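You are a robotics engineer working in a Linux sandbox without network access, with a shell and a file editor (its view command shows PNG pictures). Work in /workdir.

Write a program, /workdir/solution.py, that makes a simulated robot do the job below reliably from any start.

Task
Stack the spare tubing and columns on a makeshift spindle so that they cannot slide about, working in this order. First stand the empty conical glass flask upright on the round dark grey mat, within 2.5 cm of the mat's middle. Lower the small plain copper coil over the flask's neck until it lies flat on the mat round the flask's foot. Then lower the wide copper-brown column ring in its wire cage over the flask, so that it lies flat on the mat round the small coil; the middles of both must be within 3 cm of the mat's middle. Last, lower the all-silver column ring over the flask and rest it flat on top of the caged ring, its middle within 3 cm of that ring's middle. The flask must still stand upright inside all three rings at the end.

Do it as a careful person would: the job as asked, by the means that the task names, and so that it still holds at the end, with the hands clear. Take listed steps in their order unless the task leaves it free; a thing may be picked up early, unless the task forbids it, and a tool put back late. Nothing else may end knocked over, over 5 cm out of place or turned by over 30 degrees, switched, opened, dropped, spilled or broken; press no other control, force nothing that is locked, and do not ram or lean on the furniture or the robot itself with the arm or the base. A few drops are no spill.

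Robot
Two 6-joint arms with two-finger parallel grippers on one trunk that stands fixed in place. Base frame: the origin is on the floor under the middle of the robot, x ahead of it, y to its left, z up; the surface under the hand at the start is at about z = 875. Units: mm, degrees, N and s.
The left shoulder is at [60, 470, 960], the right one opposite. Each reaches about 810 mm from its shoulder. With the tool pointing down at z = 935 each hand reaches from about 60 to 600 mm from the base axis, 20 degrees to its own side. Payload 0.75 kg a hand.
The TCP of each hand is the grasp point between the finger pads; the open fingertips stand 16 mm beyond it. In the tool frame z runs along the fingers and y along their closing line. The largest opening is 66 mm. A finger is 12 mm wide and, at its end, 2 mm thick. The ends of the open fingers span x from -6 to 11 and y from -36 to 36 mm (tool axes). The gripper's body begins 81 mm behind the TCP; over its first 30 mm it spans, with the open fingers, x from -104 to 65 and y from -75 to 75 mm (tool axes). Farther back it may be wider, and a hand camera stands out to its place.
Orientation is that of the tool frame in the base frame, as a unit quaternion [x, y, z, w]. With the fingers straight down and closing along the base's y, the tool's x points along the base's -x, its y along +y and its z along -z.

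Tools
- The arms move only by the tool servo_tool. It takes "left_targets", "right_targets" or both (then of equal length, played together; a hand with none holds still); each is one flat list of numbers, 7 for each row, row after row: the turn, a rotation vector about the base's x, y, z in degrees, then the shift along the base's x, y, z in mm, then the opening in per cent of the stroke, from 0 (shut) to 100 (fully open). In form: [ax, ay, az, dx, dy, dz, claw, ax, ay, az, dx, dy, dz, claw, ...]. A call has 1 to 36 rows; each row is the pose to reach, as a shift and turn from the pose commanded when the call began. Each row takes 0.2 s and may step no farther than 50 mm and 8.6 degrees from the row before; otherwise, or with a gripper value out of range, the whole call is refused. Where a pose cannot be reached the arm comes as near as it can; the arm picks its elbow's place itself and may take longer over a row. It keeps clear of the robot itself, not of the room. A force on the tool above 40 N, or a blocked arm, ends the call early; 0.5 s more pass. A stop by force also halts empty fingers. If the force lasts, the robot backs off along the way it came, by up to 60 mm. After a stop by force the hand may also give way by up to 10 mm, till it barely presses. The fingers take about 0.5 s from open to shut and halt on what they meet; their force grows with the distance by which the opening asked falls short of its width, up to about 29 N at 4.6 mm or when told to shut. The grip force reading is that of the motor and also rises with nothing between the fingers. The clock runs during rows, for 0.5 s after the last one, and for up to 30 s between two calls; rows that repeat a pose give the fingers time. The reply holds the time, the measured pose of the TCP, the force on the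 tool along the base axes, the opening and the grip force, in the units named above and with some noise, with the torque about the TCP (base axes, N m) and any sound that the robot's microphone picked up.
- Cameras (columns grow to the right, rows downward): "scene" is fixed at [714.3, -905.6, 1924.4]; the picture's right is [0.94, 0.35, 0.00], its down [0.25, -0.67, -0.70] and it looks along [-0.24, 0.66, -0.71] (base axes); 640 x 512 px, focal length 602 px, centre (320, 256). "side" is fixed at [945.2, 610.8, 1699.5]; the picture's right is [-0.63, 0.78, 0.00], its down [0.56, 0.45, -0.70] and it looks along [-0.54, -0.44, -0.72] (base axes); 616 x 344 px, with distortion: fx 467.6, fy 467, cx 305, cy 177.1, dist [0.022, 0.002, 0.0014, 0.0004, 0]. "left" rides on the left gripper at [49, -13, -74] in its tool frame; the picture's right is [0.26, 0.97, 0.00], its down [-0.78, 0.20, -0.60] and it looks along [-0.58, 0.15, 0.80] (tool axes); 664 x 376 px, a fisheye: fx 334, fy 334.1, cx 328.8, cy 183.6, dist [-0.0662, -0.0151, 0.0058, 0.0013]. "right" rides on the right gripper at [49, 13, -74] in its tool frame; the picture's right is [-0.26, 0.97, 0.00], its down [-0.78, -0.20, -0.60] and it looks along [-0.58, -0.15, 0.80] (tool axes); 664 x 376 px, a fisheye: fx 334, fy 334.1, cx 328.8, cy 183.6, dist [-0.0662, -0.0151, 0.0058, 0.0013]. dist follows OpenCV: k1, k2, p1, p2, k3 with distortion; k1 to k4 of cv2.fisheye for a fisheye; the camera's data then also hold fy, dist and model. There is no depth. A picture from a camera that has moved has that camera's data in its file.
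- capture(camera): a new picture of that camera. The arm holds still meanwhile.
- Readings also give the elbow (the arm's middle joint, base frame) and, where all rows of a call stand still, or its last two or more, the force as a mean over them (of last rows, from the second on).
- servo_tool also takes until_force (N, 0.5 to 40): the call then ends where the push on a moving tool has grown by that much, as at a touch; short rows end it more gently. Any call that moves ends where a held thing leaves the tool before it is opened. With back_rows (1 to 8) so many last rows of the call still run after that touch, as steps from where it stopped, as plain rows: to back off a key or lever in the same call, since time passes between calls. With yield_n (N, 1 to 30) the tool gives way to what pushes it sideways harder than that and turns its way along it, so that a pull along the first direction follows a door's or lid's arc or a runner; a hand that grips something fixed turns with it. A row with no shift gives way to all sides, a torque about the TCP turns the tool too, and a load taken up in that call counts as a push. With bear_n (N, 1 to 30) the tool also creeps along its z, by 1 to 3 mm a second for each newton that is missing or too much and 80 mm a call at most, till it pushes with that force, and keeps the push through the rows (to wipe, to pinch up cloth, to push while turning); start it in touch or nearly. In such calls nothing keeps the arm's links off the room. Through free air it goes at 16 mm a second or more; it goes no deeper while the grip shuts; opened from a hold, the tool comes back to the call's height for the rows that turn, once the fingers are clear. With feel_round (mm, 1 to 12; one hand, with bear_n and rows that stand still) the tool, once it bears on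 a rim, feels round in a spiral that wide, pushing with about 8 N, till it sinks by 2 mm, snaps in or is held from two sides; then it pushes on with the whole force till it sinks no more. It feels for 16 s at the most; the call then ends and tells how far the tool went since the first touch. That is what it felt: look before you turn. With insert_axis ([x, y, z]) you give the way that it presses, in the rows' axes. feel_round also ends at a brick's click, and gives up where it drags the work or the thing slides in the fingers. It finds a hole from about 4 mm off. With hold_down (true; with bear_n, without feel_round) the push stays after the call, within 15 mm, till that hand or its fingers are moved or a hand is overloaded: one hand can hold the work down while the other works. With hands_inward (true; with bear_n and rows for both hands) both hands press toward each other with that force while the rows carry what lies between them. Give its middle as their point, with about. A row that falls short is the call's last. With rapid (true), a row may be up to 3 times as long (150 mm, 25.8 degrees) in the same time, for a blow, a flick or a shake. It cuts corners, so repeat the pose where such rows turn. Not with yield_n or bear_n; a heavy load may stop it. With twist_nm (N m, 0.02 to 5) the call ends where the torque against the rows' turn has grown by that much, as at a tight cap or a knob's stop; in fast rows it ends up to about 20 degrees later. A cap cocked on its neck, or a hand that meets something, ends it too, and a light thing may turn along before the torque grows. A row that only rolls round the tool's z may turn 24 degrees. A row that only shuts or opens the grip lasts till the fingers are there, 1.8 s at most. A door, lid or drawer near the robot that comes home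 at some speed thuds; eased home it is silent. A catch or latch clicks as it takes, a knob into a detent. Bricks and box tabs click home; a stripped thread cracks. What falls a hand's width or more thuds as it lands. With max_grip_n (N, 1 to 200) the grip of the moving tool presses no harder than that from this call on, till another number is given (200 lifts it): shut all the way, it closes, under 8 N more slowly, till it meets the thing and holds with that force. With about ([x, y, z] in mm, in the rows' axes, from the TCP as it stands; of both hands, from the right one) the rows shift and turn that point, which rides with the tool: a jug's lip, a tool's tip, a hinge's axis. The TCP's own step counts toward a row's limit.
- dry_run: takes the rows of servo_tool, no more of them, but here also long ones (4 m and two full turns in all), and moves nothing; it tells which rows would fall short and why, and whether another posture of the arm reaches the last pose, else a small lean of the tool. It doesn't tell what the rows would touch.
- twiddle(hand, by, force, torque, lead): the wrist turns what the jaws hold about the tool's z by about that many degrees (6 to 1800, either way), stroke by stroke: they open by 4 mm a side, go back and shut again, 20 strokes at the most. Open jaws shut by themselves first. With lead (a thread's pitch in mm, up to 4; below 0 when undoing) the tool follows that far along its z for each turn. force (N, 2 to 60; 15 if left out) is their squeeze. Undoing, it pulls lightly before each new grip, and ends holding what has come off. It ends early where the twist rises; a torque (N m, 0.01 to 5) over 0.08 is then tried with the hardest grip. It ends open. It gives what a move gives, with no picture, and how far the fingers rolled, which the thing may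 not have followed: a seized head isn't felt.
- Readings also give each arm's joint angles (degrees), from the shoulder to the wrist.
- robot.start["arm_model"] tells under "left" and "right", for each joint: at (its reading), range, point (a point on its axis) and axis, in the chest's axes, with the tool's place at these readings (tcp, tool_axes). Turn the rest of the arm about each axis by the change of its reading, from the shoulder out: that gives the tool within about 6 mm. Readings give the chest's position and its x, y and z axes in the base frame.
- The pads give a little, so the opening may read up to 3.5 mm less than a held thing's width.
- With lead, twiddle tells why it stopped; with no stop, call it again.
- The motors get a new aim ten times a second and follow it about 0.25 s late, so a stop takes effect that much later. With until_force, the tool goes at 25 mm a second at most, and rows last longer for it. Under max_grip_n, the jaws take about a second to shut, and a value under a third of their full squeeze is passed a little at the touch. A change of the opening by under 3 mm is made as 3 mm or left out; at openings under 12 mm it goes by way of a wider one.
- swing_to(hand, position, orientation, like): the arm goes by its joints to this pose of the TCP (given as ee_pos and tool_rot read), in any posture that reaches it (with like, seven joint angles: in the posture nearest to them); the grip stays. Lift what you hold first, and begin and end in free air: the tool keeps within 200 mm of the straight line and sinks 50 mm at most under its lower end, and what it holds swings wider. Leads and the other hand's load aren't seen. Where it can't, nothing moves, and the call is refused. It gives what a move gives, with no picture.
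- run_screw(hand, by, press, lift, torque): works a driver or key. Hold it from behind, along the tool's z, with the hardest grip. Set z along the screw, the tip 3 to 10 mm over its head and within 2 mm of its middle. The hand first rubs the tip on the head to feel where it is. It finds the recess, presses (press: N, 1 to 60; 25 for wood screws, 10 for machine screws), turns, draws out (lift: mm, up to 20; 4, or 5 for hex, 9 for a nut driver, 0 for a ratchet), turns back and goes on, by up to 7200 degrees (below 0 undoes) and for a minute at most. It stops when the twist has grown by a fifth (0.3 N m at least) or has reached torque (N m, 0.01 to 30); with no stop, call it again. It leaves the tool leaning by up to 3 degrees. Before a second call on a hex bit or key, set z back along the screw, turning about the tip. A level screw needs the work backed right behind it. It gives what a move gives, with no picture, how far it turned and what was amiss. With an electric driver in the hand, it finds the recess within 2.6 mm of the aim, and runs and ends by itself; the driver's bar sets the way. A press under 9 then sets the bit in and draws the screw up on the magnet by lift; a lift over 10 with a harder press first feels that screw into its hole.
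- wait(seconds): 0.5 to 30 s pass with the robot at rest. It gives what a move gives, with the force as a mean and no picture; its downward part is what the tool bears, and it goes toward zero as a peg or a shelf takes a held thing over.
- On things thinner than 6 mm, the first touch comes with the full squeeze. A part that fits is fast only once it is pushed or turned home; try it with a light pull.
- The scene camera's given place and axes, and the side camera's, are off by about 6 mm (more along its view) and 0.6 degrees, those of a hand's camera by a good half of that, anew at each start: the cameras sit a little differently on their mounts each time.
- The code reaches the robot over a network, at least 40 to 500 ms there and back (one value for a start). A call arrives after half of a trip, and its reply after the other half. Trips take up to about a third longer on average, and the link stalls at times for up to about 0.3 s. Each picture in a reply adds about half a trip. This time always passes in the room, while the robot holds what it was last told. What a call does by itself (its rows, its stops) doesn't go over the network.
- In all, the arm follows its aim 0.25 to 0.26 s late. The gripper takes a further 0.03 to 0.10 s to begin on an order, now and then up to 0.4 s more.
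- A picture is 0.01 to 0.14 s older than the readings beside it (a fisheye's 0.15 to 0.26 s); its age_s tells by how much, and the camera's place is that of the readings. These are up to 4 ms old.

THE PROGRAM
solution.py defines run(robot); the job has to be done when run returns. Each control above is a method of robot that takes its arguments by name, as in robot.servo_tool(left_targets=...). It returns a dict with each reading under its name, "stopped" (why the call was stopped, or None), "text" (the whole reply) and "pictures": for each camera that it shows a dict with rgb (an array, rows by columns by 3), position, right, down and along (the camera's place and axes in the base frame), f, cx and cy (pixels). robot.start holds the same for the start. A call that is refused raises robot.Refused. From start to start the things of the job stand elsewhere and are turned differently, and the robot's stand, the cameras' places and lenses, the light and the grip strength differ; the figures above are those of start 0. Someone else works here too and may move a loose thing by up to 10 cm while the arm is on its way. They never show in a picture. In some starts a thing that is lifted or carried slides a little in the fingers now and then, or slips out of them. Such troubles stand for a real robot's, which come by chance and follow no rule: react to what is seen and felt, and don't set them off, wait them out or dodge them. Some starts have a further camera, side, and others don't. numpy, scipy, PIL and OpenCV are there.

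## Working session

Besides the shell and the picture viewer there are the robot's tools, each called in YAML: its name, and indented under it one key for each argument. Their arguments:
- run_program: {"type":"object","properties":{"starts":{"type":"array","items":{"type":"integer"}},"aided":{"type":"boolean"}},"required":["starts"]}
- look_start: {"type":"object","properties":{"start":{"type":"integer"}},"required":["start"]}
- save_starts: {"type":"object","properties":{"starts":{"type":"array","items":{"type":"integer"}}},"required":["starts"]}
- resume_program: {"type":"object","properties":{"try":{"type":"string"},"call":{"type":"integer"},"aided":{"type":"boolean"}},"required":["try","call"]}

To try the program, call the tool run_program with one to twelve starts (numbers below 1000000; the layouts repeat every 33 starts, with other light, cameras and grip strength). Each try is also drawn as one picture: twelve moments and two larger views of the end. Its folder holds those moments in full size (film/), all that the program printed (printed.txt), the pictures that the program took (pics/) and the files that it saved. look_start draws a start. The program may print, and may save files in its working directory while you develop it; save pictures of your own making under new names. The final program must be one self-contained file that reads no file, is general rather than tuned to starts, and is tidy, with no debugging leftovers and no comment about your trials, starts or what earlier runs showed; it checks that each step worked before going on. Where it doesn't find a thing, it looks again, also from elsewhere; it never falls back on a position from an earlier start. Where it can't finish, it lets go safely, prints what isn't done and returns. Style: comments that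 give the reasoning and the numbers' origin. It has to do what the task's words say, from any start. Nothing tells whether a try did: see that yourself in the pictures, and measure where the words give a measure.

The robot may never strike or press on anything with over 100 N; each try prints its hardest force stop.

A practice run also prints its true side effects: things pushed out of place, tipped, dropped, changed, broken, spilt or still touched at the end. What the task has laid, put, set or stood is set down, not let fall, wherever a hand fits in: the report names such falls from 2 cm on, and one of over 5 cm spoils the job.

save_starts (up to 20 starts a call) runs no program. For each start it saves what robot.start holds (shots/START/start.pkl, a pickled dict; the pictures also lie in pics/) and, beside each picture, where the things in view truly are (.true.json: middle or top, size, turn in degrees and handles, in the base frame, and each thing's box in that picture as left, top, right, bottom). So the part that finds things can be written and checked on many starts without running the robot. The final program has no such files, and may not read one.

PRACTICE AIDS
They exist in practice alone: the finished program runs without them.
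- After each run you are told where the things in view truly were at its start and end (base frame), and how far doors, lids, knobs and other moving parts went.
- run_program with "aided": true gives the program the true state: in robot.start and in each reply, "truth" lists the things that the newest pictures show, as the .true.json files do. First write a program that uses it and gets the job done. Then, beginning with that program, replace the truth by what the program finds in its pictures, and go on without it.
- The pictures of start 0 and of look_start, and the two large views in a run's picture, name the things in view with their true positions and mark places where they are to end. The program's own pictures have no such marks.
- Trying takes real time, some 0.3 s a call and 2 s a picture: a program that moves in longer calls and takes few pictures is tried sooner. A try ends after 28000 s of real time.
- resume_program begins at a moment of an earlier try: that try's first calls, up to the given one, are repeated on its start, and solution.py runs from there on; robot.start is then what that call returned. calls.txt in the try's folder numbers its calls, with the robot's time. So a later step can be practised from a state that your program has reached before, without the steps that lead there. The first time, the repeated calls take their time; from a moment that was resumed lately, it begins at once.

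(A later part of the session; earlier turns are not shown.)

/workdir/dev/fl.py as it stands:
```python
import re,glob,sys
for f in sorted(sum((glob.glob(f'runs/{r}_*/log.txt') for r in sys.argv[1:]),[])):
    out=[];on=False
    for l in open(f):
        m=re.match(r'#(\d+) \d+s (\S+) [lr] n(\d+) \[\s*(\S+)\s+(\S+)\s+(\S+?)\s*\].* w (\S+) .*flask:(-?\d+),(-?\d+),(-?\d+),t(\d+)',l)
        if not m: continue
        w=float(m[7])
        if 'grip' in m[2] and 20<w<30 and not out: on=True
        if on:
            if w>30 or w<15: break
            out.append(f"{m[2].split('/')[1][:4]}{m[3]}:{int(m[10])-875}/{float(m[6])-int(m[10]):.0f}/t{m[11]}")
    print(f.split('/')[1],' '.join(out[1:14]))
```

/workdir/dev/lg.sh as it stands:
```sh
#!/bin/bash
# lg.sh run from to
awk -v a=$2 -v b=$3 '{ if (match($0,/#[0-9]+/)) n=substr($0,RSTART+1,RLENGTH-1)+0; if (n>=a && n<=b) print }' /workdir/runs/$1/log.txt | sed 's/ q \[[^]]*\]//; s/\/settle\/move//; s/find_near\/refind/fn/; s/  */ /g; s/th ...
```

run_program:
  starts: [66,73,74,75]
  aided: true

```text
start 66: the program ran to its end; ended at 57 s after 39 calls; force stops 0; side effects: none; picture: runs/024_start66/film.png
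truly, at the start (base frame, mm): conical flask middle [512.0, 204.0, 928.0], turned -55.0 degrees; mouse mat middle [442.0, -16.0, 876.0], turned 180.0 degrees; tubing coil middle [324.0, 204.0, 883.0], turned 119.0 degrees; capillary column middle [409.0, 518.0, 892.0], turned 163.0 degrees; packed column middle [437.0, -353.0, 892.0], turned -100.0 degrees; crimping ram middle [630.0, -360.0, 1028.0], slid to -0.0 (shut 0.0, open 45.0); centrifuge tube middle [594.0, 362.0, 938.0], turned -90.0 degrees; sample reader scan key middle [593.0, -618.0, 898.0], slid to -0.0 (shut 0.0, open 2.0); centrifuge tube middle [594.0, 258.0, 938.0], turned -90.0 degrees; centrifuge tube middle [646.0, 362.0, 938.0], turned -90.0 degrees; crimping press lever middle [633.0, -405.0, 1242.0], turned to -0.0 degrees (shut 0.0, open 65.0); tube rack middle [620.0, 310.0, 905.0], turned -90.0 degrees; centrifuge tube middle [646.0, 258.0, 938.0], turned -90.0 degrees; vortex mixer speed dial middle [595.0, 558.0, 911.0], turned to 0.0 degrees (shut 0.0, open 240.0); sample reader middle [665.0, -580.0, 950.0], turned -90.0 degrees; bench cloth middle [377.0, -782.0, 876.0], its own corners [[266.0, -668.0, 876.0], [261.0, -885.0, 877.0], [481.0, -892.0, 876.0], [486.0, -674.0, 877.0]], 100% lying open
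truly, at the end (base frame, mm): conical flask middle [442.0, -17.0, 931.0], turned -96.0 degrees; mouse mat middle [442.0, -17.0, 876.0], turned 180.0 degrees; tubing coil middle [324.0, 204.0, 883.0], turned 119.0 degrees; capillary column middle [409.0, 518.0, 892.0], turned 163.0 degrees; packed column middle [437.0, -353.0, 892.0], turned -100.0 degrees; crimp cap middle [580.0, -80.0, 958.0], turned -90.0 degrees; crimp cap middle [580.0, -120.0, 958.0], turned -90.0 degrees; headspace vial middle [580.0, -80.0, 918.0], turned -90.0 degrees; autosampler vial middle [568.0, 25.0, 896.0], turned -90.0 degrees; crimp cap middle [580.0, -160.0, 958.0], turned -90.0 degrees; headspace vial middle [580.0, -120.0, 918.0], turned -90.0 degrees; autosampler vial middle [568.0, 91.0, 896.0], turned -90.0 degrees; autosampler vial middle [612.0, 25.0, 896.0], turned -90.0 degrees; headspace vial middle [580.0, -160.0, 918.0], turned -90.0 degrees; vial rack middle [590.0, 80.0, 885.0], turned -90.0 degrees; autosampler vial middle [568.0, 135.0, 896.0], turned -90.0 degrees
truly, parts that move: crimping ram slides from 0 (shut) to 45 (open) mm: -0 at the start, -0 to -0 on the way, -0 at the end; sample reader scan key slides from 0 (shut) to 2 (open) mm: -0 at the start, -0 to -0 on the way, -0 at the end; crimping press lever turns from 0 (shut) to 65 (open) degrees: -0 at the start, -0 to -0 on the way, -0 at the end; vortex mixer speed dial turns from 0 (shut) to 240 (open) degrees: 0 at the start, 0 to 0 on the way, 0 at the end; vortex mixer cup slides from 0 (shut) to 3 (open) mm: -0 at the start, -0 to -0 on the way, -0 at the end; sample prep upper drawer slides from 0 (shut) to 360 (open) mm: 0 at the start, 0 to 0 on the way, 0 at the end

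start 73: the program ran to its end; ended at 65 s after 37 calls; force stops 0; side effects: none; picture: runs/024_start73/film.png
truly, at the start (base frame, mm): conical flask middle [500.0, 188.0, 928.0], turned 140.0 degrees; mouse mat middle [433.0, -40.0, 876.0], turned -90.0 degrees; tubing coil middle [356.0, 127.0, 883.0], turned 98.0 degrees; capillary column middle [433.0, 355.0, 892.0], turned 178.0 degrees; packed column middle [341.0, -326.0, 892.0], turned -33.0 degrees; crimp cap middle [580.0, -130.0, 958.0], turned -90.0 degrees; autosampler vial middle [568.0, -25.0, 896.0], turned -90.0 degrees; autosampler vial middle [568.0, 41.0, 896.0], turned -90.0 degrees; crimp cap middle [580.0, -170.0, 958.0], turned -90.0 degrees; headspace vial middle [580.0, -130.0, 918.0], turned -90.0 degrees; centrifuge tube middle [594.0, 208.0, 938.0], turned -90.0 degrees; autosampler vial middle [568.0, 85.0, 896.0], turned -90.0 degrees; headspace vial middle [580.0, -170.0, 918.0], turned -90.0 degrees; crimp cap middle [580.0, -210.0, 958.0], turned -90.0 degrees; vial rack middle [590.0, 30.0, 885.0], turned -90.0 degrees; centrifuge tube middle [594.0, 312.0, 938.0], turned -90.0 degrees
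truly, at the end (base frame, mm): conical flask middle [429.0, -47.0, 931.0], turned 89.0 degrees; mouse mat middle [431.0, -46.0, 876.0], turned -89.0 degrees; tubing coil middle [356.0, 127.0, 883.0], turned 98.0 degrees; capillary column middle [433.0, 355.0, 892.0], turned 178.0 degrees; packed column middle [341.0, -326.0, 892.0], turned -33.0 degrees; crimp cap middle [580.0, -130.0, 958.0], turned -90.0 degrees; crimp cap middle [580.0, -170.0, 958.0], turned -90.0 degrees; autosampler vial middle [568.0, -25.0, 896.0], turned -90.0 degrees; headspace vial middle [580.0, -130.0, 918.0], turned -90.0 degrees; autosampler vial middle [568.0, 41.0, 896.0], turned -90.0 degrees; crimp cap middle [580.0, -210.0, 958.0], turned -90.0 degrees; headspace vial middle [580.0, -170.0, 918.0], turned -90.0 degrees; autosampler vial middle [612.0, -25.0, 896.0], turned -90.0 degrees; vial rack middle [590.0, 30.0, 885.0], turned -90.0 degrees; autosampler vial middle [568.0, 85.0, 896.0], turned -90.0 degrees; autosampler vial middle [612.0, 41.0, 896.0], turned -90.0 degrees
truly, parts that move: crimping ram slides from 0 (shut) to 45 (open) mm: -0 at the start, -0 to -0 on the way, -0 at the end; block heater power switch turns from 0 (shut) to 20 (open) degrees: -0 at the start, -0 to -0 on the way, -0 at the end; sample prep upper drawer slides from 0 (shut) to 360 (open) mm: 0 at the start, 0 to 0 on the way, 0 at the end; block heater heat dial turns from 0 (shut) to 270 (open) degrees: 0 at the start, 0 to 0 on the way, 0 at the end; vortex mixer cup slides from 0 (shut) to 3 (open) mm: -0 at the start, -0 to -0 on the way, -0 at the end

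start 74: the program ran to its end; ended at 227 s after 110 calls; force stops 0; side effects: flask tipped; flask was dropped, not set down; picture: runs/024_start74/film.png
truly, at the start (base frame, mm): conical flask middle [558.0, 200.0, 928.0], turned 151.0 degrees; mouse mat middle [413.0, -63.0, 876.0], turned 0.0 degrees; tubing coil middle [421.0, 111.0, 883.0], turned -96.0 degrees; capillary column middle [447.0, 421.0, 892.0], turned -160.0 degrees; packed column middle [508.0, -397.0, 892.0], turned -29.0 degrees; centrifuge tube middle [644.0, 208.0, 938.0], turned -90.0 degrees; centrifuge tube middle [644.0, 312.0, 938.0], turned -90.0 degrees; autosampler vial middle [618.0, 85.0, 896.0], turned -90.0 degrees; crimp cap middle [630.0, -130.0, 958.0], turned -90.0 degrees; autosampler vial middle [618.0, -25.0, 896.0], turned -90.0 degrees; tube rack middle [670.0, 260.0, 905.0], turned -90.0 degrees; crimp cap middle [630.0, -170.0, 958.0], turned -90.0 degrees; centrifuge tube middle [696.0, 208.0, 938.0], turned -90.0 degrees; headspace vial middle [630.0, -130.0, 918.0], turned -90.0 degrees; autosampler vial middle [618.0, 41.0, 896.0], turned -90.0 degrees; centrifuge tube middle [696.0, 312.0, 938.0], turned -90.0 degrees
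truly, at the end (base frame, mm): conical flask middle [549.0, 42.0, 897.0], turned 19.0 degrees; mouse mat middle [413.0, -63.0, 876.0], turned 0.0 degrees; tubing coil middle [421.0, 111.0, 883.0], turned -96.0 degrees; capillary column middle [447.0, 421.0, 892.0], turned -160.0 degrees; packed column middle [508.0, -397.0, 892.0], turned -29.0 degrees; crimping ram middle [680.0, -410.0, 1028.0], slid to -0.0 (shut 0.0, open 45.0); vortex mixer speed dial middle [645.0, 508.0, 911.0], turned to 0.0 degrees (shut 0.0, open 240.0); marker pen middle [605.0, 610.0, 884.0], turned -86.0 degrees; crimping press lever middle [683.0, -455.0, 1242.0], turned to -0.0 degrees (shut 0.0, open 65.0); centrifuge tube middle [644.0, 312.0, 938.0], turned -90.0 degrees; sample prep upper drawer middle [490.0, 460.0, 734.0], slid to 0.0 (shut 0.0, open 360.0); block heater power switch middle [624.0, 670.0, 919.0], turned to -0.0 degrees (shut 0.0, open 20.0); crimp cap middle [630.0, -210.0, 958.0], turned -90.0 degrees; block heater heat dial middle [614.0, 718.0, 917.0], turned to 0.0 degrees (shut 0.0, open 270.0); sample reader scan key middle [643.0, -668.0, 898.0], slid to -0.0 (shut 0.0, open 2.0); vial upper drawer middle [490.0, -315.0, 734.0], slid to 0.0 (shut 0.0, open 360.0)
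truly, parts that move: crimping ram slides from 0 (shut) to 45 (open) mm: -0 at the start, -0 to -0 on the way, -0 at the end; crimping press lever turns from 0 (shut) to 65 (open) degrees: -0 at the start, -0 to -0 on the way, -0 at the end; vortex mixer speed dial turns from 0 (shut) to 240 (open) degrees: 0 at the start, 0 to 0 on the way, 0 at the end; sample prep upper drawer slides from 0 (shut) to 360 (open) mm: 0 at the start, 0 to 0 on the way, 0 at the end; block heater power switch turns from 0 (shut) to 20 (open) degrees: -0 at the start, -0 to -0 on the way, -0 at the end; block heater heat dial turns from 0 (shut) to 270 (open) degrees: 0 at the start, 0 to 0 on the way, 0 at the end; sample reader scan key slides from 0 (shut) to 2 (open) mm: -0 at the start, -0 to -0 on the way, -0 at the end; vial upper drawer slides from 0 (shut) to 360 (open) mm: 0 at the start, 0 to 0 on the way, 0 at the end
Setback: the flask is not in the fingers
Setback: the flask is not under the hand
Setback: the flask is nowhere to be seen
Setback: the flask is nowhere to be seen
Setback: the flask is nowhere to be seen
Setback: the flask is nowhere to be seen
Not done, or not seen to be right: flask, copper coil, caged ring, silver ring

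start 75: the program ran to its end; ended at 77 s after 39 calls; force stops 0; side effects: none; picture: runs/024_start75/film.png
truly, at the start (base frame, mm): conical flask middle [496.0, 194.0, 928.0], turned 126.0 degrees; mouse mat middle [350.0, -75.0, 876.0], turned 176.0 degrees; tubing coil middle [369.0, 173.0, 883.0], turned -21.0 degrees; capillary column middle [380.0, 368.0, 892.0], turned -166.0 degrees; packed column middle [455.0, -449.0, 892.0], turned 21.0 degrees; centrifuge tube middle [594.0, 262.0, 938.0], turned -90.0 degrees; centrifuge tube middle [594.0, 158.0, 938.0], turned -90.0 degrees; tube rack middle [620.0, 210.0, 905.0], turned -90.0 degrees; centrifuge tube middle [646.0, 262.0, 938.0], turned -90.0 degrees; centrifuge tube middle [646.0, 158.0, 938.0], turned -90.0 degrees; crimp cap middle [580.0, -180.0, 958.0], turned -90.0 degrees; autosampler vial middle [568.0, -75.0, 896.0], turned -90.0 degrees; autosampler vial middle [568.0, 35.0, 896.0], turned -90.0 degrees; autosampler vial middle [568.0, -9.0, 896.0], turned -90.0 degrees; crimp cap middle [580.0, -220.0, 958.0], turned -90.0 degrees; headspace vial middle [580.0, -180.0, 918.0], turned -90.0 degrees
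truly, at the end (base frame, mm): conical flask middle [341.0, -98.0, 931.0], turned 78.0 degrees; mouse mat middle [337.0, -100.0, 876.0], turned -180.0 degrees; tubing coil middle [369.0, 173.0, 883.0], turned -21.0 degrees; capillary column middle [380.0, 368.0, 892.0], turned -166.0 degrees; packed column middle [455.0, -449.0, 892.0], turned 21.0 degrees; crimp cap middle [580.0, -180.0, 958.0], turned -90.0 degrees; autosampler vial middle [568.0, -75.0, 896.0], turned -90.0 degrees; crimp cap middle [580.0, -220.0, 958.0], turned -90.0 degrees; headspace vial middle [580.0, -180.0, 918.0], turned -90.0 degrees; autosampler vial middle [568.0, -9.0, 896.0], turned -90.0 degrees; crimp cap middle [580.0, -260.0, 958.0], turned -90.0 degrees; headspace vial middle [580.0, -220.0, 918.0], turned -90.0 degrees; crimping ram middle [630.0, -460.0, 1028.0], slid to -0.0 (shut 0.0, open 45.0); autosampler vial middle [568.0, 35.0, 896.0], turned -90.0 degrees; vial rack middle [590.0, -20.0, 885.0], turned -90.0 degrees; autosampler vial middle [612.0, -75.0, 896.0], turned -90.0 degrees
truly, parts that move: crimping ram slides from 0 (shut) to 45 (open) mm: -0 at the start, -0 to -0 on the way, -0 at the end; crimping press lever turns from 0 (shut) to 65 (open) degrees: -0 at the start, -0 to -0 on the way, -0 at the end; vortex mixer speed dial turns from 0 (shut) to 240 (open) degrees: 0 at the start, 0 to 0 on the way, 0 at the end; block heater heat dial turns from 0 (shut) to 270 (open) degrees: 0 at the start, 0 to 0 on the way, 0 at the end; sample prep upper drawer slides from 0 (shut) to 360 (open) mm: 0 at the start, 0 to 0 on the way, 0 at the end; vortex mixer cup slides from 0 (shut) to 3 (open) mm: -0 at the start, -0 to -0 on the way, -0 at the end
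```

```bash
cd /workdir; python dev/rs.py 024 | grep -v "low:" | cut -c1-200; python dev/fl.py 024
```

```text
== 024_start66 ['#38', '57s']
   !! injected slide [482.0, 145.0, 929.0] [442.0, -16.0, 876.0]
   end: flask 0 coil 251 cage 536 silver 871 z [931, 883, 892, 892] tilt [0, 0, 0, 0]
== 024_start73 ['#36', '64s']
   !! injected slide [459.0, 109.0, 928.0] [433.0, -40.0, 876.0]
   end: flask 2 coil 189 cage 401 silver 687 z [931, 883, 892, 892] tilt [0, 0, 0, 0]
== 024_start74 ['#110', '226s']
   !! injected slide [549.0, 42.0, 897.0] [413.0, -63.0, 876.0]
   !! stack/travel/check_hold the flask is not in the fingers
   !! fetch/pick/sight/miss the flask is not under the hand
   !!  the flask is nowhere to be seen
   !!  the flask is nowhere to be seen
   !!  the flask is nowhere to be seen
   !!  the flask is nowhere to be seen
   end: flask 172 coil 174 cage 485 silver 820 z [897, 883, 892, 892] tilt [100, 0, 0, 0]
== 024_start75 ['#38', '77s']
   !! injected slide [398.0, 58.0, 928.0] [350.0, -75.0, 876.0]
   ** moved mat [350.0, -75.0, 876.0] -> [338.0, -98.0, 876.0] tilt 0 at call 26
   end: flask 4 coil 275 cage 470 silver 820 z [931, 883, 892, 892] tilt [0, 0, 0, 0]
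024_start66 pick3:10/88/t1 trav4:19/88/t1 trav3:19/88/t1 trav3:-1/108/t3 trav4:8/108/t2 trav4:18/108/t2 trav3:17/108/t1 trav3:15/110/t2 set_6:9/109/t0 set_2:6/109/t0 set_2:3/109/t1 set_2:3/108/t0
024_start73 pick3:7/91/t1 trav4:20/90/t1 trav3:20/90/t1 trav3:17/90/t1 trav3:1/108/t0 trav4:22/107/t0 trav4:25/107/t1 trav3:18/106/t0 set_7:8/107/t2 set_2:6/108/t2 set_2:3/107/t1
024_start74 pick3:7/91/t1 trav4:17/91/t1 trav3:23/91/t0 trav3:23/91/t1 trav3:25/91/t0
024_start75 pick3:11/89/t1 trav4:18/88/t1 trav3:22/89/t1 trav3:17/89/t1 trav3:15/90/t1 trav3:17/90/t1 trav3:0/108/t1 trav4:10/110/t2 trav5:14/110/t2 set_9:6/111/t4 set_2:2/111/t4 set_2:2/111/t4
```

```bash
cd /workdir; dev/lg.sh 024_start74 12 26 200; cat dev/plan1.py; ls shots | head -40 | tr '\n' ' '
```

```text
#12 36s fetch/pick/grip l n3 [555.7 197.8 965.8] F [ 1.8 -1.6 6.5] w 25.2 33.1 flask:558,200,875,t0 
#13 37s fetch/pick/move l n3 [556.3 196.5 973.3] F [ -1.3 2.4 -10.6] w 25.2 33.4 flask:558,199,882,t1 
 fit#14 fetch/pick/check_hold flask [559.2 195.6 883.3] d[0.5 0.1 1.1] tilt [0.1 0.7] m 0.45 s 0.68 true-off [ 1.2 -3.4 0.3] t1
#15 39s stack/travel l n4 [537. 169.7 982.7] F [ 16.1 -13.9 -1.6] w 25.2 32.9 flask:539,172,892,t1 
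 fit#16 stack/travel/check_hold flask [539.6 168.9 892.6] d[-0.5 -0.1 -0.1] tilt [0.4 0.5] m 0.46 s 0.66 true-off [ 0.6 -3.1 0.6] t1
#17 41s stack/travel l n3 [516.8 142.9 988.8] F [ 4.3 -3.7 -7.5] w 25.2 32.8 flask:519,144,898,t0 
 fit#18 stack/travel/check_hold flask [519.7 141.6 899. ] d[ 0.2 -0. 0.3] tilt [0.2 0.4] m 0.47 s 0.66 true-off [ 0.7 -2.4 1. ] t0
#19 42s stack/travel l n3 [497. 116.3 989.1] F [ 10.3 -11.6 -2.8] w 25.2 32.8 flask:499,117,898,t1 
 fit#20 stack/travel/check_hold flask [499.5 114.7 898.8] d[ 0.2 -0.1 -0.5] tilt [0.4 0.6] m 0.49 s 0.66 true-off [ 0.5 -2.3 0.8] t1
#21 44s stack/travel l n3 [475. 87.7 991. ] F [-8.5 9.9 -3.3] w 25.2 33.0 flask:477,88,900,t0 
 fit#22 stack/travel/check_hold flask [477.6 85.3 901. ] d[-0.3 -0.2 0.3] tilt [0. 0.4] m 0.49 s 0.68 true-off [ 0.6 -2.7 1. ] t0
!! injected slide [549.0, 42.0, 897.0] [413.0, -63.0, 876.0]
#25 48s stack/travel l n3 [456.5 60.3 993.7] F [-11.3 14.6 -1.9] w 0.0 23.6 flask:549,42,852,t100 
!! stack/travel/check_hold the flask is not in the fingers
import sys; sys.path.insert(0,'/workdir/dev')
from base import truth,start
from sol import *
from wrap import NM
class R: pass
for s in range(33):
    r=R();r.start=start(s);T=truth(s);j=Job(r)
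    j.things={k:Pose(at_height(T[v]['centre'],BENCH),np.eye(3)) for k,v in NM.items()}
    for a in j.arms: a.place=a.shoulder+[260,0,140];a.read_axes=about_z(-60*a.sign)@FINGERS_DOWN
    mat=j.things['mat'].place;line=f"{s:2d} {mat[:2]}"
    for n in ORDER:
        p=j.things[n].place
        f=np.array([j.cost(a,n,p) for a in j.arms]);put=np.array([j.cost(a,n,*j.goal(n)) for a in j.arms]);i=int(np.argmin(f+put))
        if np.isfinite((f+put)[i]):
            a=j.arms[i];line+=f" | {a.side[0]} {f[i]:.1f}@{j.plan(a,n,a.usual_hold(n),p)[1]} {put[i]:.1f}@{j.plan(a,n,a.usual_hold(n),*j.goal(n))[1]}"
        else:
            i=int(np.argmin(f));a=j.arms[i]
            try: sp=j.free_place(n,j.arms);b=j.arms[1-i];line+=f" | {n} RELAY {(sp-mat)[:2].round()} {j.cost(a,n,sp):.1f} {j.cost(b,n,sp):.1f} {put[1-i]:.1f}"
            except Setback: line+=' | FAIL'
        j.things[n]=Pose(mat+RESTS_AT[n]*UP,np.eye(3))
    print(line)
0 1 10 11 12 13 14 15 16 17 18 19 2 20 21 22 23 24 25 26 27 28 29 3 30 31 32 33 34 35 36 37 38 39 4 5 6 7 8 9 
```

```bash
cd /workdir && ls dev && cat solution.py && cat dev/provoke.json && sed -n 1,330p dev/sol.py
```

```text
__pycache__
arm2.py
base.py
c1.png
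c2.png
c3.png
c4.png
crops.py
f_cage.png
f_coil.png
f_flask.png
f_silver.png
fit1.pkl
fl.py
fric.py
grip.py
lg.sh
m1.png
m2.png
mont.py
o1.txt
o2.txt
plan1.py
provoke.json
provoke_drop.json
reach.py
replay.py
rs.py
sol.py
sol_010.py
sol_012.py
sol_016.py
sol_019.py
st1.py
stub.py
summ.py
t1.py
t10.py
t11.py
t12.py
t13.py
t14.py
t15.py
t16.py
t17.py
t18.py
t2.py
t20.py
t21.py
t3.py
t4.py
t5.py
t6.py
t7.py
t8.py
t9.py
v2.py
vis.py
wrap.py
import sys; sys.path.insert(0,'/workdir/dev')
from wrap import run
{"slide":172,"stop":"coil"}
"""Stand the flask on the mat, then lower the coil, the caged ring and the silver ring over it.

Seeing: each thing is a few circles of known size.  Their outline is drawn into a picture and
moved until it lies on the picture's edges, which gives the thing's place and tilt from one view.
The fixed cameras tell roughly where things are; everything that has to be exact is measured with
the hand's camera, the held thing and its goal in the same picture, so that the errors of the
arm's readings cancel.

Units are mm and degrees, in the base frame.  A thing's place is the middle of its underside.
"""
from dataclasses import dataclass

import cv2
import numpy as np
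from scipy.spatial.transform import Rotation

UP = np.array([0.0, 0.0, 1.0])
BENCH = 875.0
BENCH_AREA = np.array([[200.0, -700.0], [680.0, 700.0]])  # all that the hands can reach of it
TRAVEL = BENCH + 160  # TCP height at which the whole hand clears the flask and the racks


@dataclass(frozen=True)
class Kind:
    label: str
    radius: float
    height: float
    wall: float = 0  # radius at which the fingers pinch it (0: across its axis)
    width: float = 0  # what the opening reads when they do
    grip_height: float = 0  # height of the pinched spot above the underside
    grip_depth: float = 0  # how far beyond the TCP that spot lies between the pads
    lean: float = 0  # the hand leans back by this much, about its closing line
    opening: float = 0  # opening on the way in
    headroom: float = 0  # it is carried this far over other things, and 10 mm farther over the bench


# The gripper's body begins 97 mm above the fingertips and the flask is 106 mm tall, so an upright
# hand could not take a ring down to the mat.  Leaning by 35 degrees moves the body past the neck,
# points the hand's camera straight down and adds reach.  All are taken deep, so that a slide does
# not lose them: the fingertips' lowest corner ends 5 to 9 mm above a ring's underside.
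# The arm sags by up to 12 mm on a long way, and a ring may slide down in the fingers by 20.  The
# flask is kept far lower: if it slips, it has to land before its 30 mm of neck are out of the fingers.
KINDS = {
    "mat": Kind("mat", 110, 3),
    "flask": Kind("flask", 31, 106, 0, 25, 89, 2, 45, 58, 8),
    "coil": Kind("copper coil", 55, 16, 51, 6, 14.5, 10, 35, 38, 34),
    "cage": Kind("caged ring", 87, 34, 76, 14.5, 23, 4, 35, 44, 34),
    "silver": Kind("silver ring", 85, 34, 79.5, 8, 22, 4, 35, 38, 34),
}
ORDER = ("flask", "coil", "cage", "silver")
RESTS_AT = {"flask": 3, "coil": 3, "cage": 3, "silver": 37}  # in the stack, above the bench


class Setback(Exception):
    """A step did not work, but may when it is tried again."""


# ---------------------------------------------------------------------------------- geometry

def unit(v):
    return v / np.linalg.norm(v, axis=-1, keepdims=True)


def turn(vector):
    """Rotation matrix of a rotation vector in degrees."""
    return Rotation.from_rotvec(vector, degrees=True).as_matrix()


def turn_vector(matrix):
    return Rotation.from_matrix(matrix).as_rotvec(degrees=True)


def about_z(angle):
    c, s = np.cos(np.radians(angle)), np.sin(np.radians(angle))
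    return np.array([[c, -s, 0], [s, c, 0], [0, 0, 1]])


def about_y(angle):
    c, s = np.cos(np.radians(angle)), np.sin(np.radians(angle))
    return np.array([[c, 0, s], [0, 1, 0], [-s, 0, c]])


def between(a, b):
    """The shortest turn, as a rotation vector, that takes direction a to direction b."""
    axis = np.cross(a, b)
    size = np.linalg.norm(axis)
    return axis / (size + 1e-12) * np.degrees(np.arctan2(size, a @ b))


def apart(a, b):
    """Distance as seen from above."""
    return np.linalg.norm((a - b)[..., :2], axis=-1)


def at_height(place, z):
    return np.array([place[0], place[1], z])


@dataclass
class Pose:
    place: np.ndarray
    axes: np.ndarray
    match: float = 0.0  # how well the visible part of the outline lies on edges, 0 to about 0.6
    seen: float = 0.0  # share of the outline that is in view

    @property
    def tilt(self):
        return np.linalg.norm(between(self.axes[:, 2], UP))

    @property
    def rest_axis(self):
        """The axis of a thing at rest: a small tilt is more likely the camera's than its own."""
        return self.axes[:, 2] if self.tilt > 8 else UP

    @property
    def evidence(self):
        return self.match * self.seen

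    def moved(self, place, axes):
        """This pose, given in the frame (place, axes), in that frame's parent."""
        return Pose(place + axes @ self.place, axes @ self.axes, self.match, self.seen)

    def within(self, place, axes):
        return Pose((self.place - place) @ axes, axes.T @ self.axes, self.match, self.seen)


# ------------------------------------------------------------------------------------ seeing

# For each kind of edge: the channel it shows in, the contrast (grey levels) under which it fades
# out, the smoothing along it (pixels), and the number of directions told apart in steps of 22.5
# degrees (16 where it matters which side is the brighter one).
CUES = {
    "wire": ("white", 8, 1.5, 8),
    "copper": ("copper", 8, 2.0, 16),
    "bright": ("white", 12, 2.0, 16),
    "step": ("grey", 2, 3.5, 8),
}
PIXELS_PER_MM = 1.4  # near edges are sought in a shrunk picture, where a wire is about 3 px wide


class View:
    """A picture with its camera, and maps of where edges of each kind and direction lie."""

    def __init__(self, picture):
        self.origin = np.array(picture["position"], float)
        axes = np.array([picture["right"], picture["down"], picture["along"]], float).T
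        self.axes = Rotation.from_matrix(axes).as_matrix()
        self.focal = np.float32([picture["f"], picture.get("fy", picture["f"])])
        self.middle = np.float32([picture["cx"], picture["cy"]])
        self.dist = picture.get("dist")
        self.fisheye = picture.get("model") == "fisheye"
        rgb = np.float32(picture["rgb"])
        self.rows, self.cols = rgb.shape[:2]

        # Bench, robot and floor are grey, so the dull pixels tell the colour cast.
        sample = rgb[::4, ::4].reshape(-1, 3)
        high, low = sample.max(1), sample.min(1)
        dull = sample[(low > 20) & (high < 130) & (high < 1.6 * low)]
        if len(dull) > 100:
            rgb = rgb / np.median(dull / dull.mean(1, keepdims=True), 0)
        red, green, blue = np.moveaxis(rgb, 2, 0)
        # Seen from straight above, a lamp can bleach copper to white, so there white counts too.
        self.channels = {"grey": (red + green + blue) / 3,
                         "white": (green + 2 * blue) / 3,  # steel and glass are bright, copper dark
                         "copper": np.maximum(red - blue * (0.5 if self.fisheye else 1), 0)}

        self.visible = np.zeros((self.rows, self.cols), np.float32)
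        self.visible[3:-3, 3:-3] = 1
        if self.fisheye:  # black beyond its image circle
            v, u = np.mgrid[:self.rows, :self.cols]
            self.visible[np.hypot(u - self.middle[0], v - self.middle[1]) > 0.985 * self.focal[0]] = 0
        self.maps = {}

    def project(self, points):
        x, y, z = np.moveaxis(np.float32((points - self.origin) @ self.axes), -1, 0)
        if self.fisheye:
            k1, k2, k3, k4 = map(float, self.dist)
            r = np.hypot(x, y) + 1e-6
            angle = np.arctan2(r, z)
            a2 = np.minimum(angle * angle, 2)
            scale = angle * (1 + a2 * (k1 + a2 * (k2 + a2 * (k3 + a2 * k4)))) / r
            x, y = x * scale, y * scale
        else:
            x, y = x / np.maximum(z, 1), y / np.maximum(z, 1)
            if self.dist is not None:
                k1, k2, p1, p2, k3 = map(float, self.dist)
                r2 = np.minimum(x * x + y * y, 2)
                scale = 1 + r2 * (k1 + r2 * (k2 + r2 * k3))
                x, y = (x * scale + 2 * p1 * x * y + p2 * (r2 + 2 * x * x),
                        y * scale + 2 * p2 * x * y + p1 * (r2 + 2 * y * y))
        return np.stack([x, y], -1) * self.focal + self.middle

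    def rotate(self, rotation, pivot):
        self.origin = pivot + rotation @ (self.origin - pivot)
        self.axes = rotation @ self.axes

    def hide(self, corners):
        """Ignore what a convex body with these corners covers."""
        share = np.linspace(0, 1, 6)[:, None, None, None]  # straight edges bend in a fisheye
        points = corners[:, None] * share + corners[None] * (1 - share)
        cv2.fillConvexPoly(self.visible, cv2.convexHull(np.int32(self.project(points.reshape(-1, 3)))), 0)
        self.maps = {}

    def edges(self, cue, level, blur):
        """One map for each direction, in the picture shrunk by sqrt(2) ** level.

        With blur None, an edge reads near 1 whatever its contrast.  Otherwise that map is blurred
        and its local mean taken off, so that mere clutter scores nothing.
        """
        key = (cue, level, blur)
        if key not in self.maps:
            size = tuple(round(n / 2 ** (level / 2)) for n in (self.cols, self.rows))
            visible = np.float32(cv2.resize(self.visible, size, interpolation=cv2.INTER_AREA) > 0.99)
            visible[:2] = visible[-2:] = 0
            if blur is None:
                image = cv2.resize(self.channels[CUES[cue][0]], size, interpolation=cv2.INTER_AREA)
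                maps = [edge_map(image, cue, 22.5 * way) for way in range(CUES[cue][3])]
            else:
                window = (2 * int(3 * blur + 6) + 1,) * 2
                maps = [((cv2.GaussianBlur(m, (0, 0), blur) if blur else m) - cv2.blur(m, window))
                        * float(np.hypot(1, 0.6 * blur)) for m in self.edges(cue, level, None)]
            self.maps[key] = np.array(maps) * visible
        return self.maps[key]


def edge_map(image, cue, direction):
    _, floor, along, _ = CUES[cue]
    c, s = np.cos(np.radians(direction)), np.sin(np.radians(direction))
    v, u = np.mgrid[-5:6, -5:6]

    def stroke(offset):
        kernel = np.exp(-0.5 * (((u * c + v * s - offset) / 0.65) ** 2 + ((v * c - u * s) / along) ** 2))
        return np.float32(kernel / kernel.sum())

    if cue == "wire":  # brighter than both of its sides
        line = cv2.filter2D(image, -1, stroke(0)[1:-1, 1:-1])
        sides = [cv2.warpAffine(line, np.array([[1, 0, d * c], [0, 1, d * s]]), line.shape[::-1],
                                borderMode=cv2.BORDER_REPLICATE) for d in (-2, 2)]
        strength = line - np.maximum(*sides)
    else:
        strength = cv2.filter2D(image, -1, stroke(1) - stroke(-1))
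    strength = np.abs(strength) if cue == "step" else np.maximum(strength, 0)
    return strength / (cv2.dilate(strength, np.ones((5, 5), np.uint8)) + floor)


def hoop(radius, z, count=53, radius_y=None):
    """Points and tangents of a level circle or ellipse."""
    angle = (np.arange(count) + 0.5) * 2 * np.pi / count
    a, b, c, s = radius, radius_y or radius, np.cos(angle), np.sin(angle)
    return np.stack([a * c, b * s, z + 0 * c], 1), unit(np.stack([-a * s, b * c, 0 * c], 1))


def band_edges(cue, radii, heights, tube, eye, weights, count=53):
    """Outer and inner silhouette of a wound band whose corner turns have these radii and heights."""
    corners = np.array([hoop(r, z, count)[0] for r in radii for z in heights])
    tangents = hoop(1, 0, count)[1]
    parts = []
    for side, weight in zip((1, -1), weights):
        outward = unit(np.cross(corners.mean(0) - eye, tangents)) * side
        farthest = np.argmax(np.sum(corners * outward, 2), 0)
        parts.append((cue, corners[farthest, np.arange(count)] + tube * outward, tangents * side, weight))
    return parts


def outline(name, eye):
    """What shows of a thing from this eye (in the thing's frame): (cue, points, tangents, weight).

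    The sizes are the things' own, measured in pictures from known distances.
    """
    def facing(points, tangents):  # +1 where the eye looks square at a wall's outside, -1 its inside
        return np.sum(unit(eye - points) * np.cross(tangents, UP), 1)

    if name == "mat":  # slightly oval
        return [("step", *hoop(100.7, 2, 120, 109.7), 1)]
    if name == "flask":  # of the glass only the foot's rim and the lip stand out
        return [("wire", *hoop(28.9, 1.3, 40), 1), ("wire", *hoop(12.75, 103.6, 28), 1)]
    if name == "coil":
        return band_edges("copper", (49.65, 52.95), (1.6, 13.4), 1.6, eye, (1, 0.6))
    if name == "cage":  # two wire hoops on top, two below where the winding does not hide them
        parts = band_edges("copper", (74, 82.5), (4, 30), 0, eye, (0.5, 0.5), 31)
        for radius, side in ((71.4, -1), (85, 1)):
            points, tangents = hoop(radius, 1.2)
            shows = side * facing(points, tangents) > 0.15
            parts += [("wire", *hoop(radius, 33.3), 1), ("wire", points[shows], tangents[shows], 0.6)]
        return parts
    heights = 5 + 6.15 * np.arange(4)  # the silver ring's turns, told apart only from near and aside
    parts = band_edges("bright", (79.7,), heights, 1.4, eye, (1, 1))
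    for z in heights:
        points, tangents = hoop(79.7, z)
        shows = np.abs(facing(points, tangents)) > np.maximum(0.5, np.linalg.norm(eye - points, axis=1) / 500)
        parts.append(("wire", points[shows], tangents[shows], 0.5))
    return parts


class Probes:
    """A thing's outline as sample points in one view, good for poses near the given one."""

    def __init__(self, view, name, place, axes):
        self.view, self.groups = view, []
        points, weights, normals = [], [], []
        for cue, part, tangents, weight in outline(name, (view.origin - place) @ axes):
            world, along = place + part @ axes.T, tangents @ axes.T
            normal = unit(view.project(world + along) - view.project(world - along))[:, ::-1] * [1, -1]
            way = np.round(np.arctan2(normal[:, 1], normal[:, 0]) * 8 / np.pi).astype(int) % CUES[cue][3]
            scale = view.focal[0] / np.linalg.norm(world - view.origin, axis=1) / PIXELS_PER_MM
            levels = np.clip(np.round(2 * np.log2(scale)), 0, 4).astype(int)
            self.groups += [(cue, level, len(weights) + np.flatnonzero(levels == level), way[levels == level])
                            for level in set(levels.tolist())]
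            points.append(part)
            normals.append(normal * 2 ** (levels[:, None] / 2))
            weights += [weight] * len(part)
        self.points, self.normals = np.vstack(points), np.float32(np.vstack(normals))
        self.weights = np.float32(weights) / np.float32(sum(weights))

    def pixels(self, places, axes):
        return self.view.project(places[..., None, :] + self.points @ np.swapaxes(axes, -1, -2))

    def read(self, pixels, blur):
        values = np.empty(pixels.shape[:2], np.float32)
        for cue, level, index, way in self.groups:
            maps = self.view.edges(cue, level, blur)
            _, rows, cols = maps.shape
            u = (pixels[:, index, 0] + 0.5) * (cols / self.view.cols) - 0.5
            v = np.clip((pixels[:, index, 1] + 0.5) * (rows / self.view.rows) - 0.5, 0, rows - 1)
            values[:, index] = cv2.remap(maps.reshape(-1, cols), u, v + np.float32(way * rows), cv2.INTER_LINEAR)
        return values

    def score(self, places, axes, blur):
        return self.read(self.pixels(places, axes), blur) @ self.weights
```

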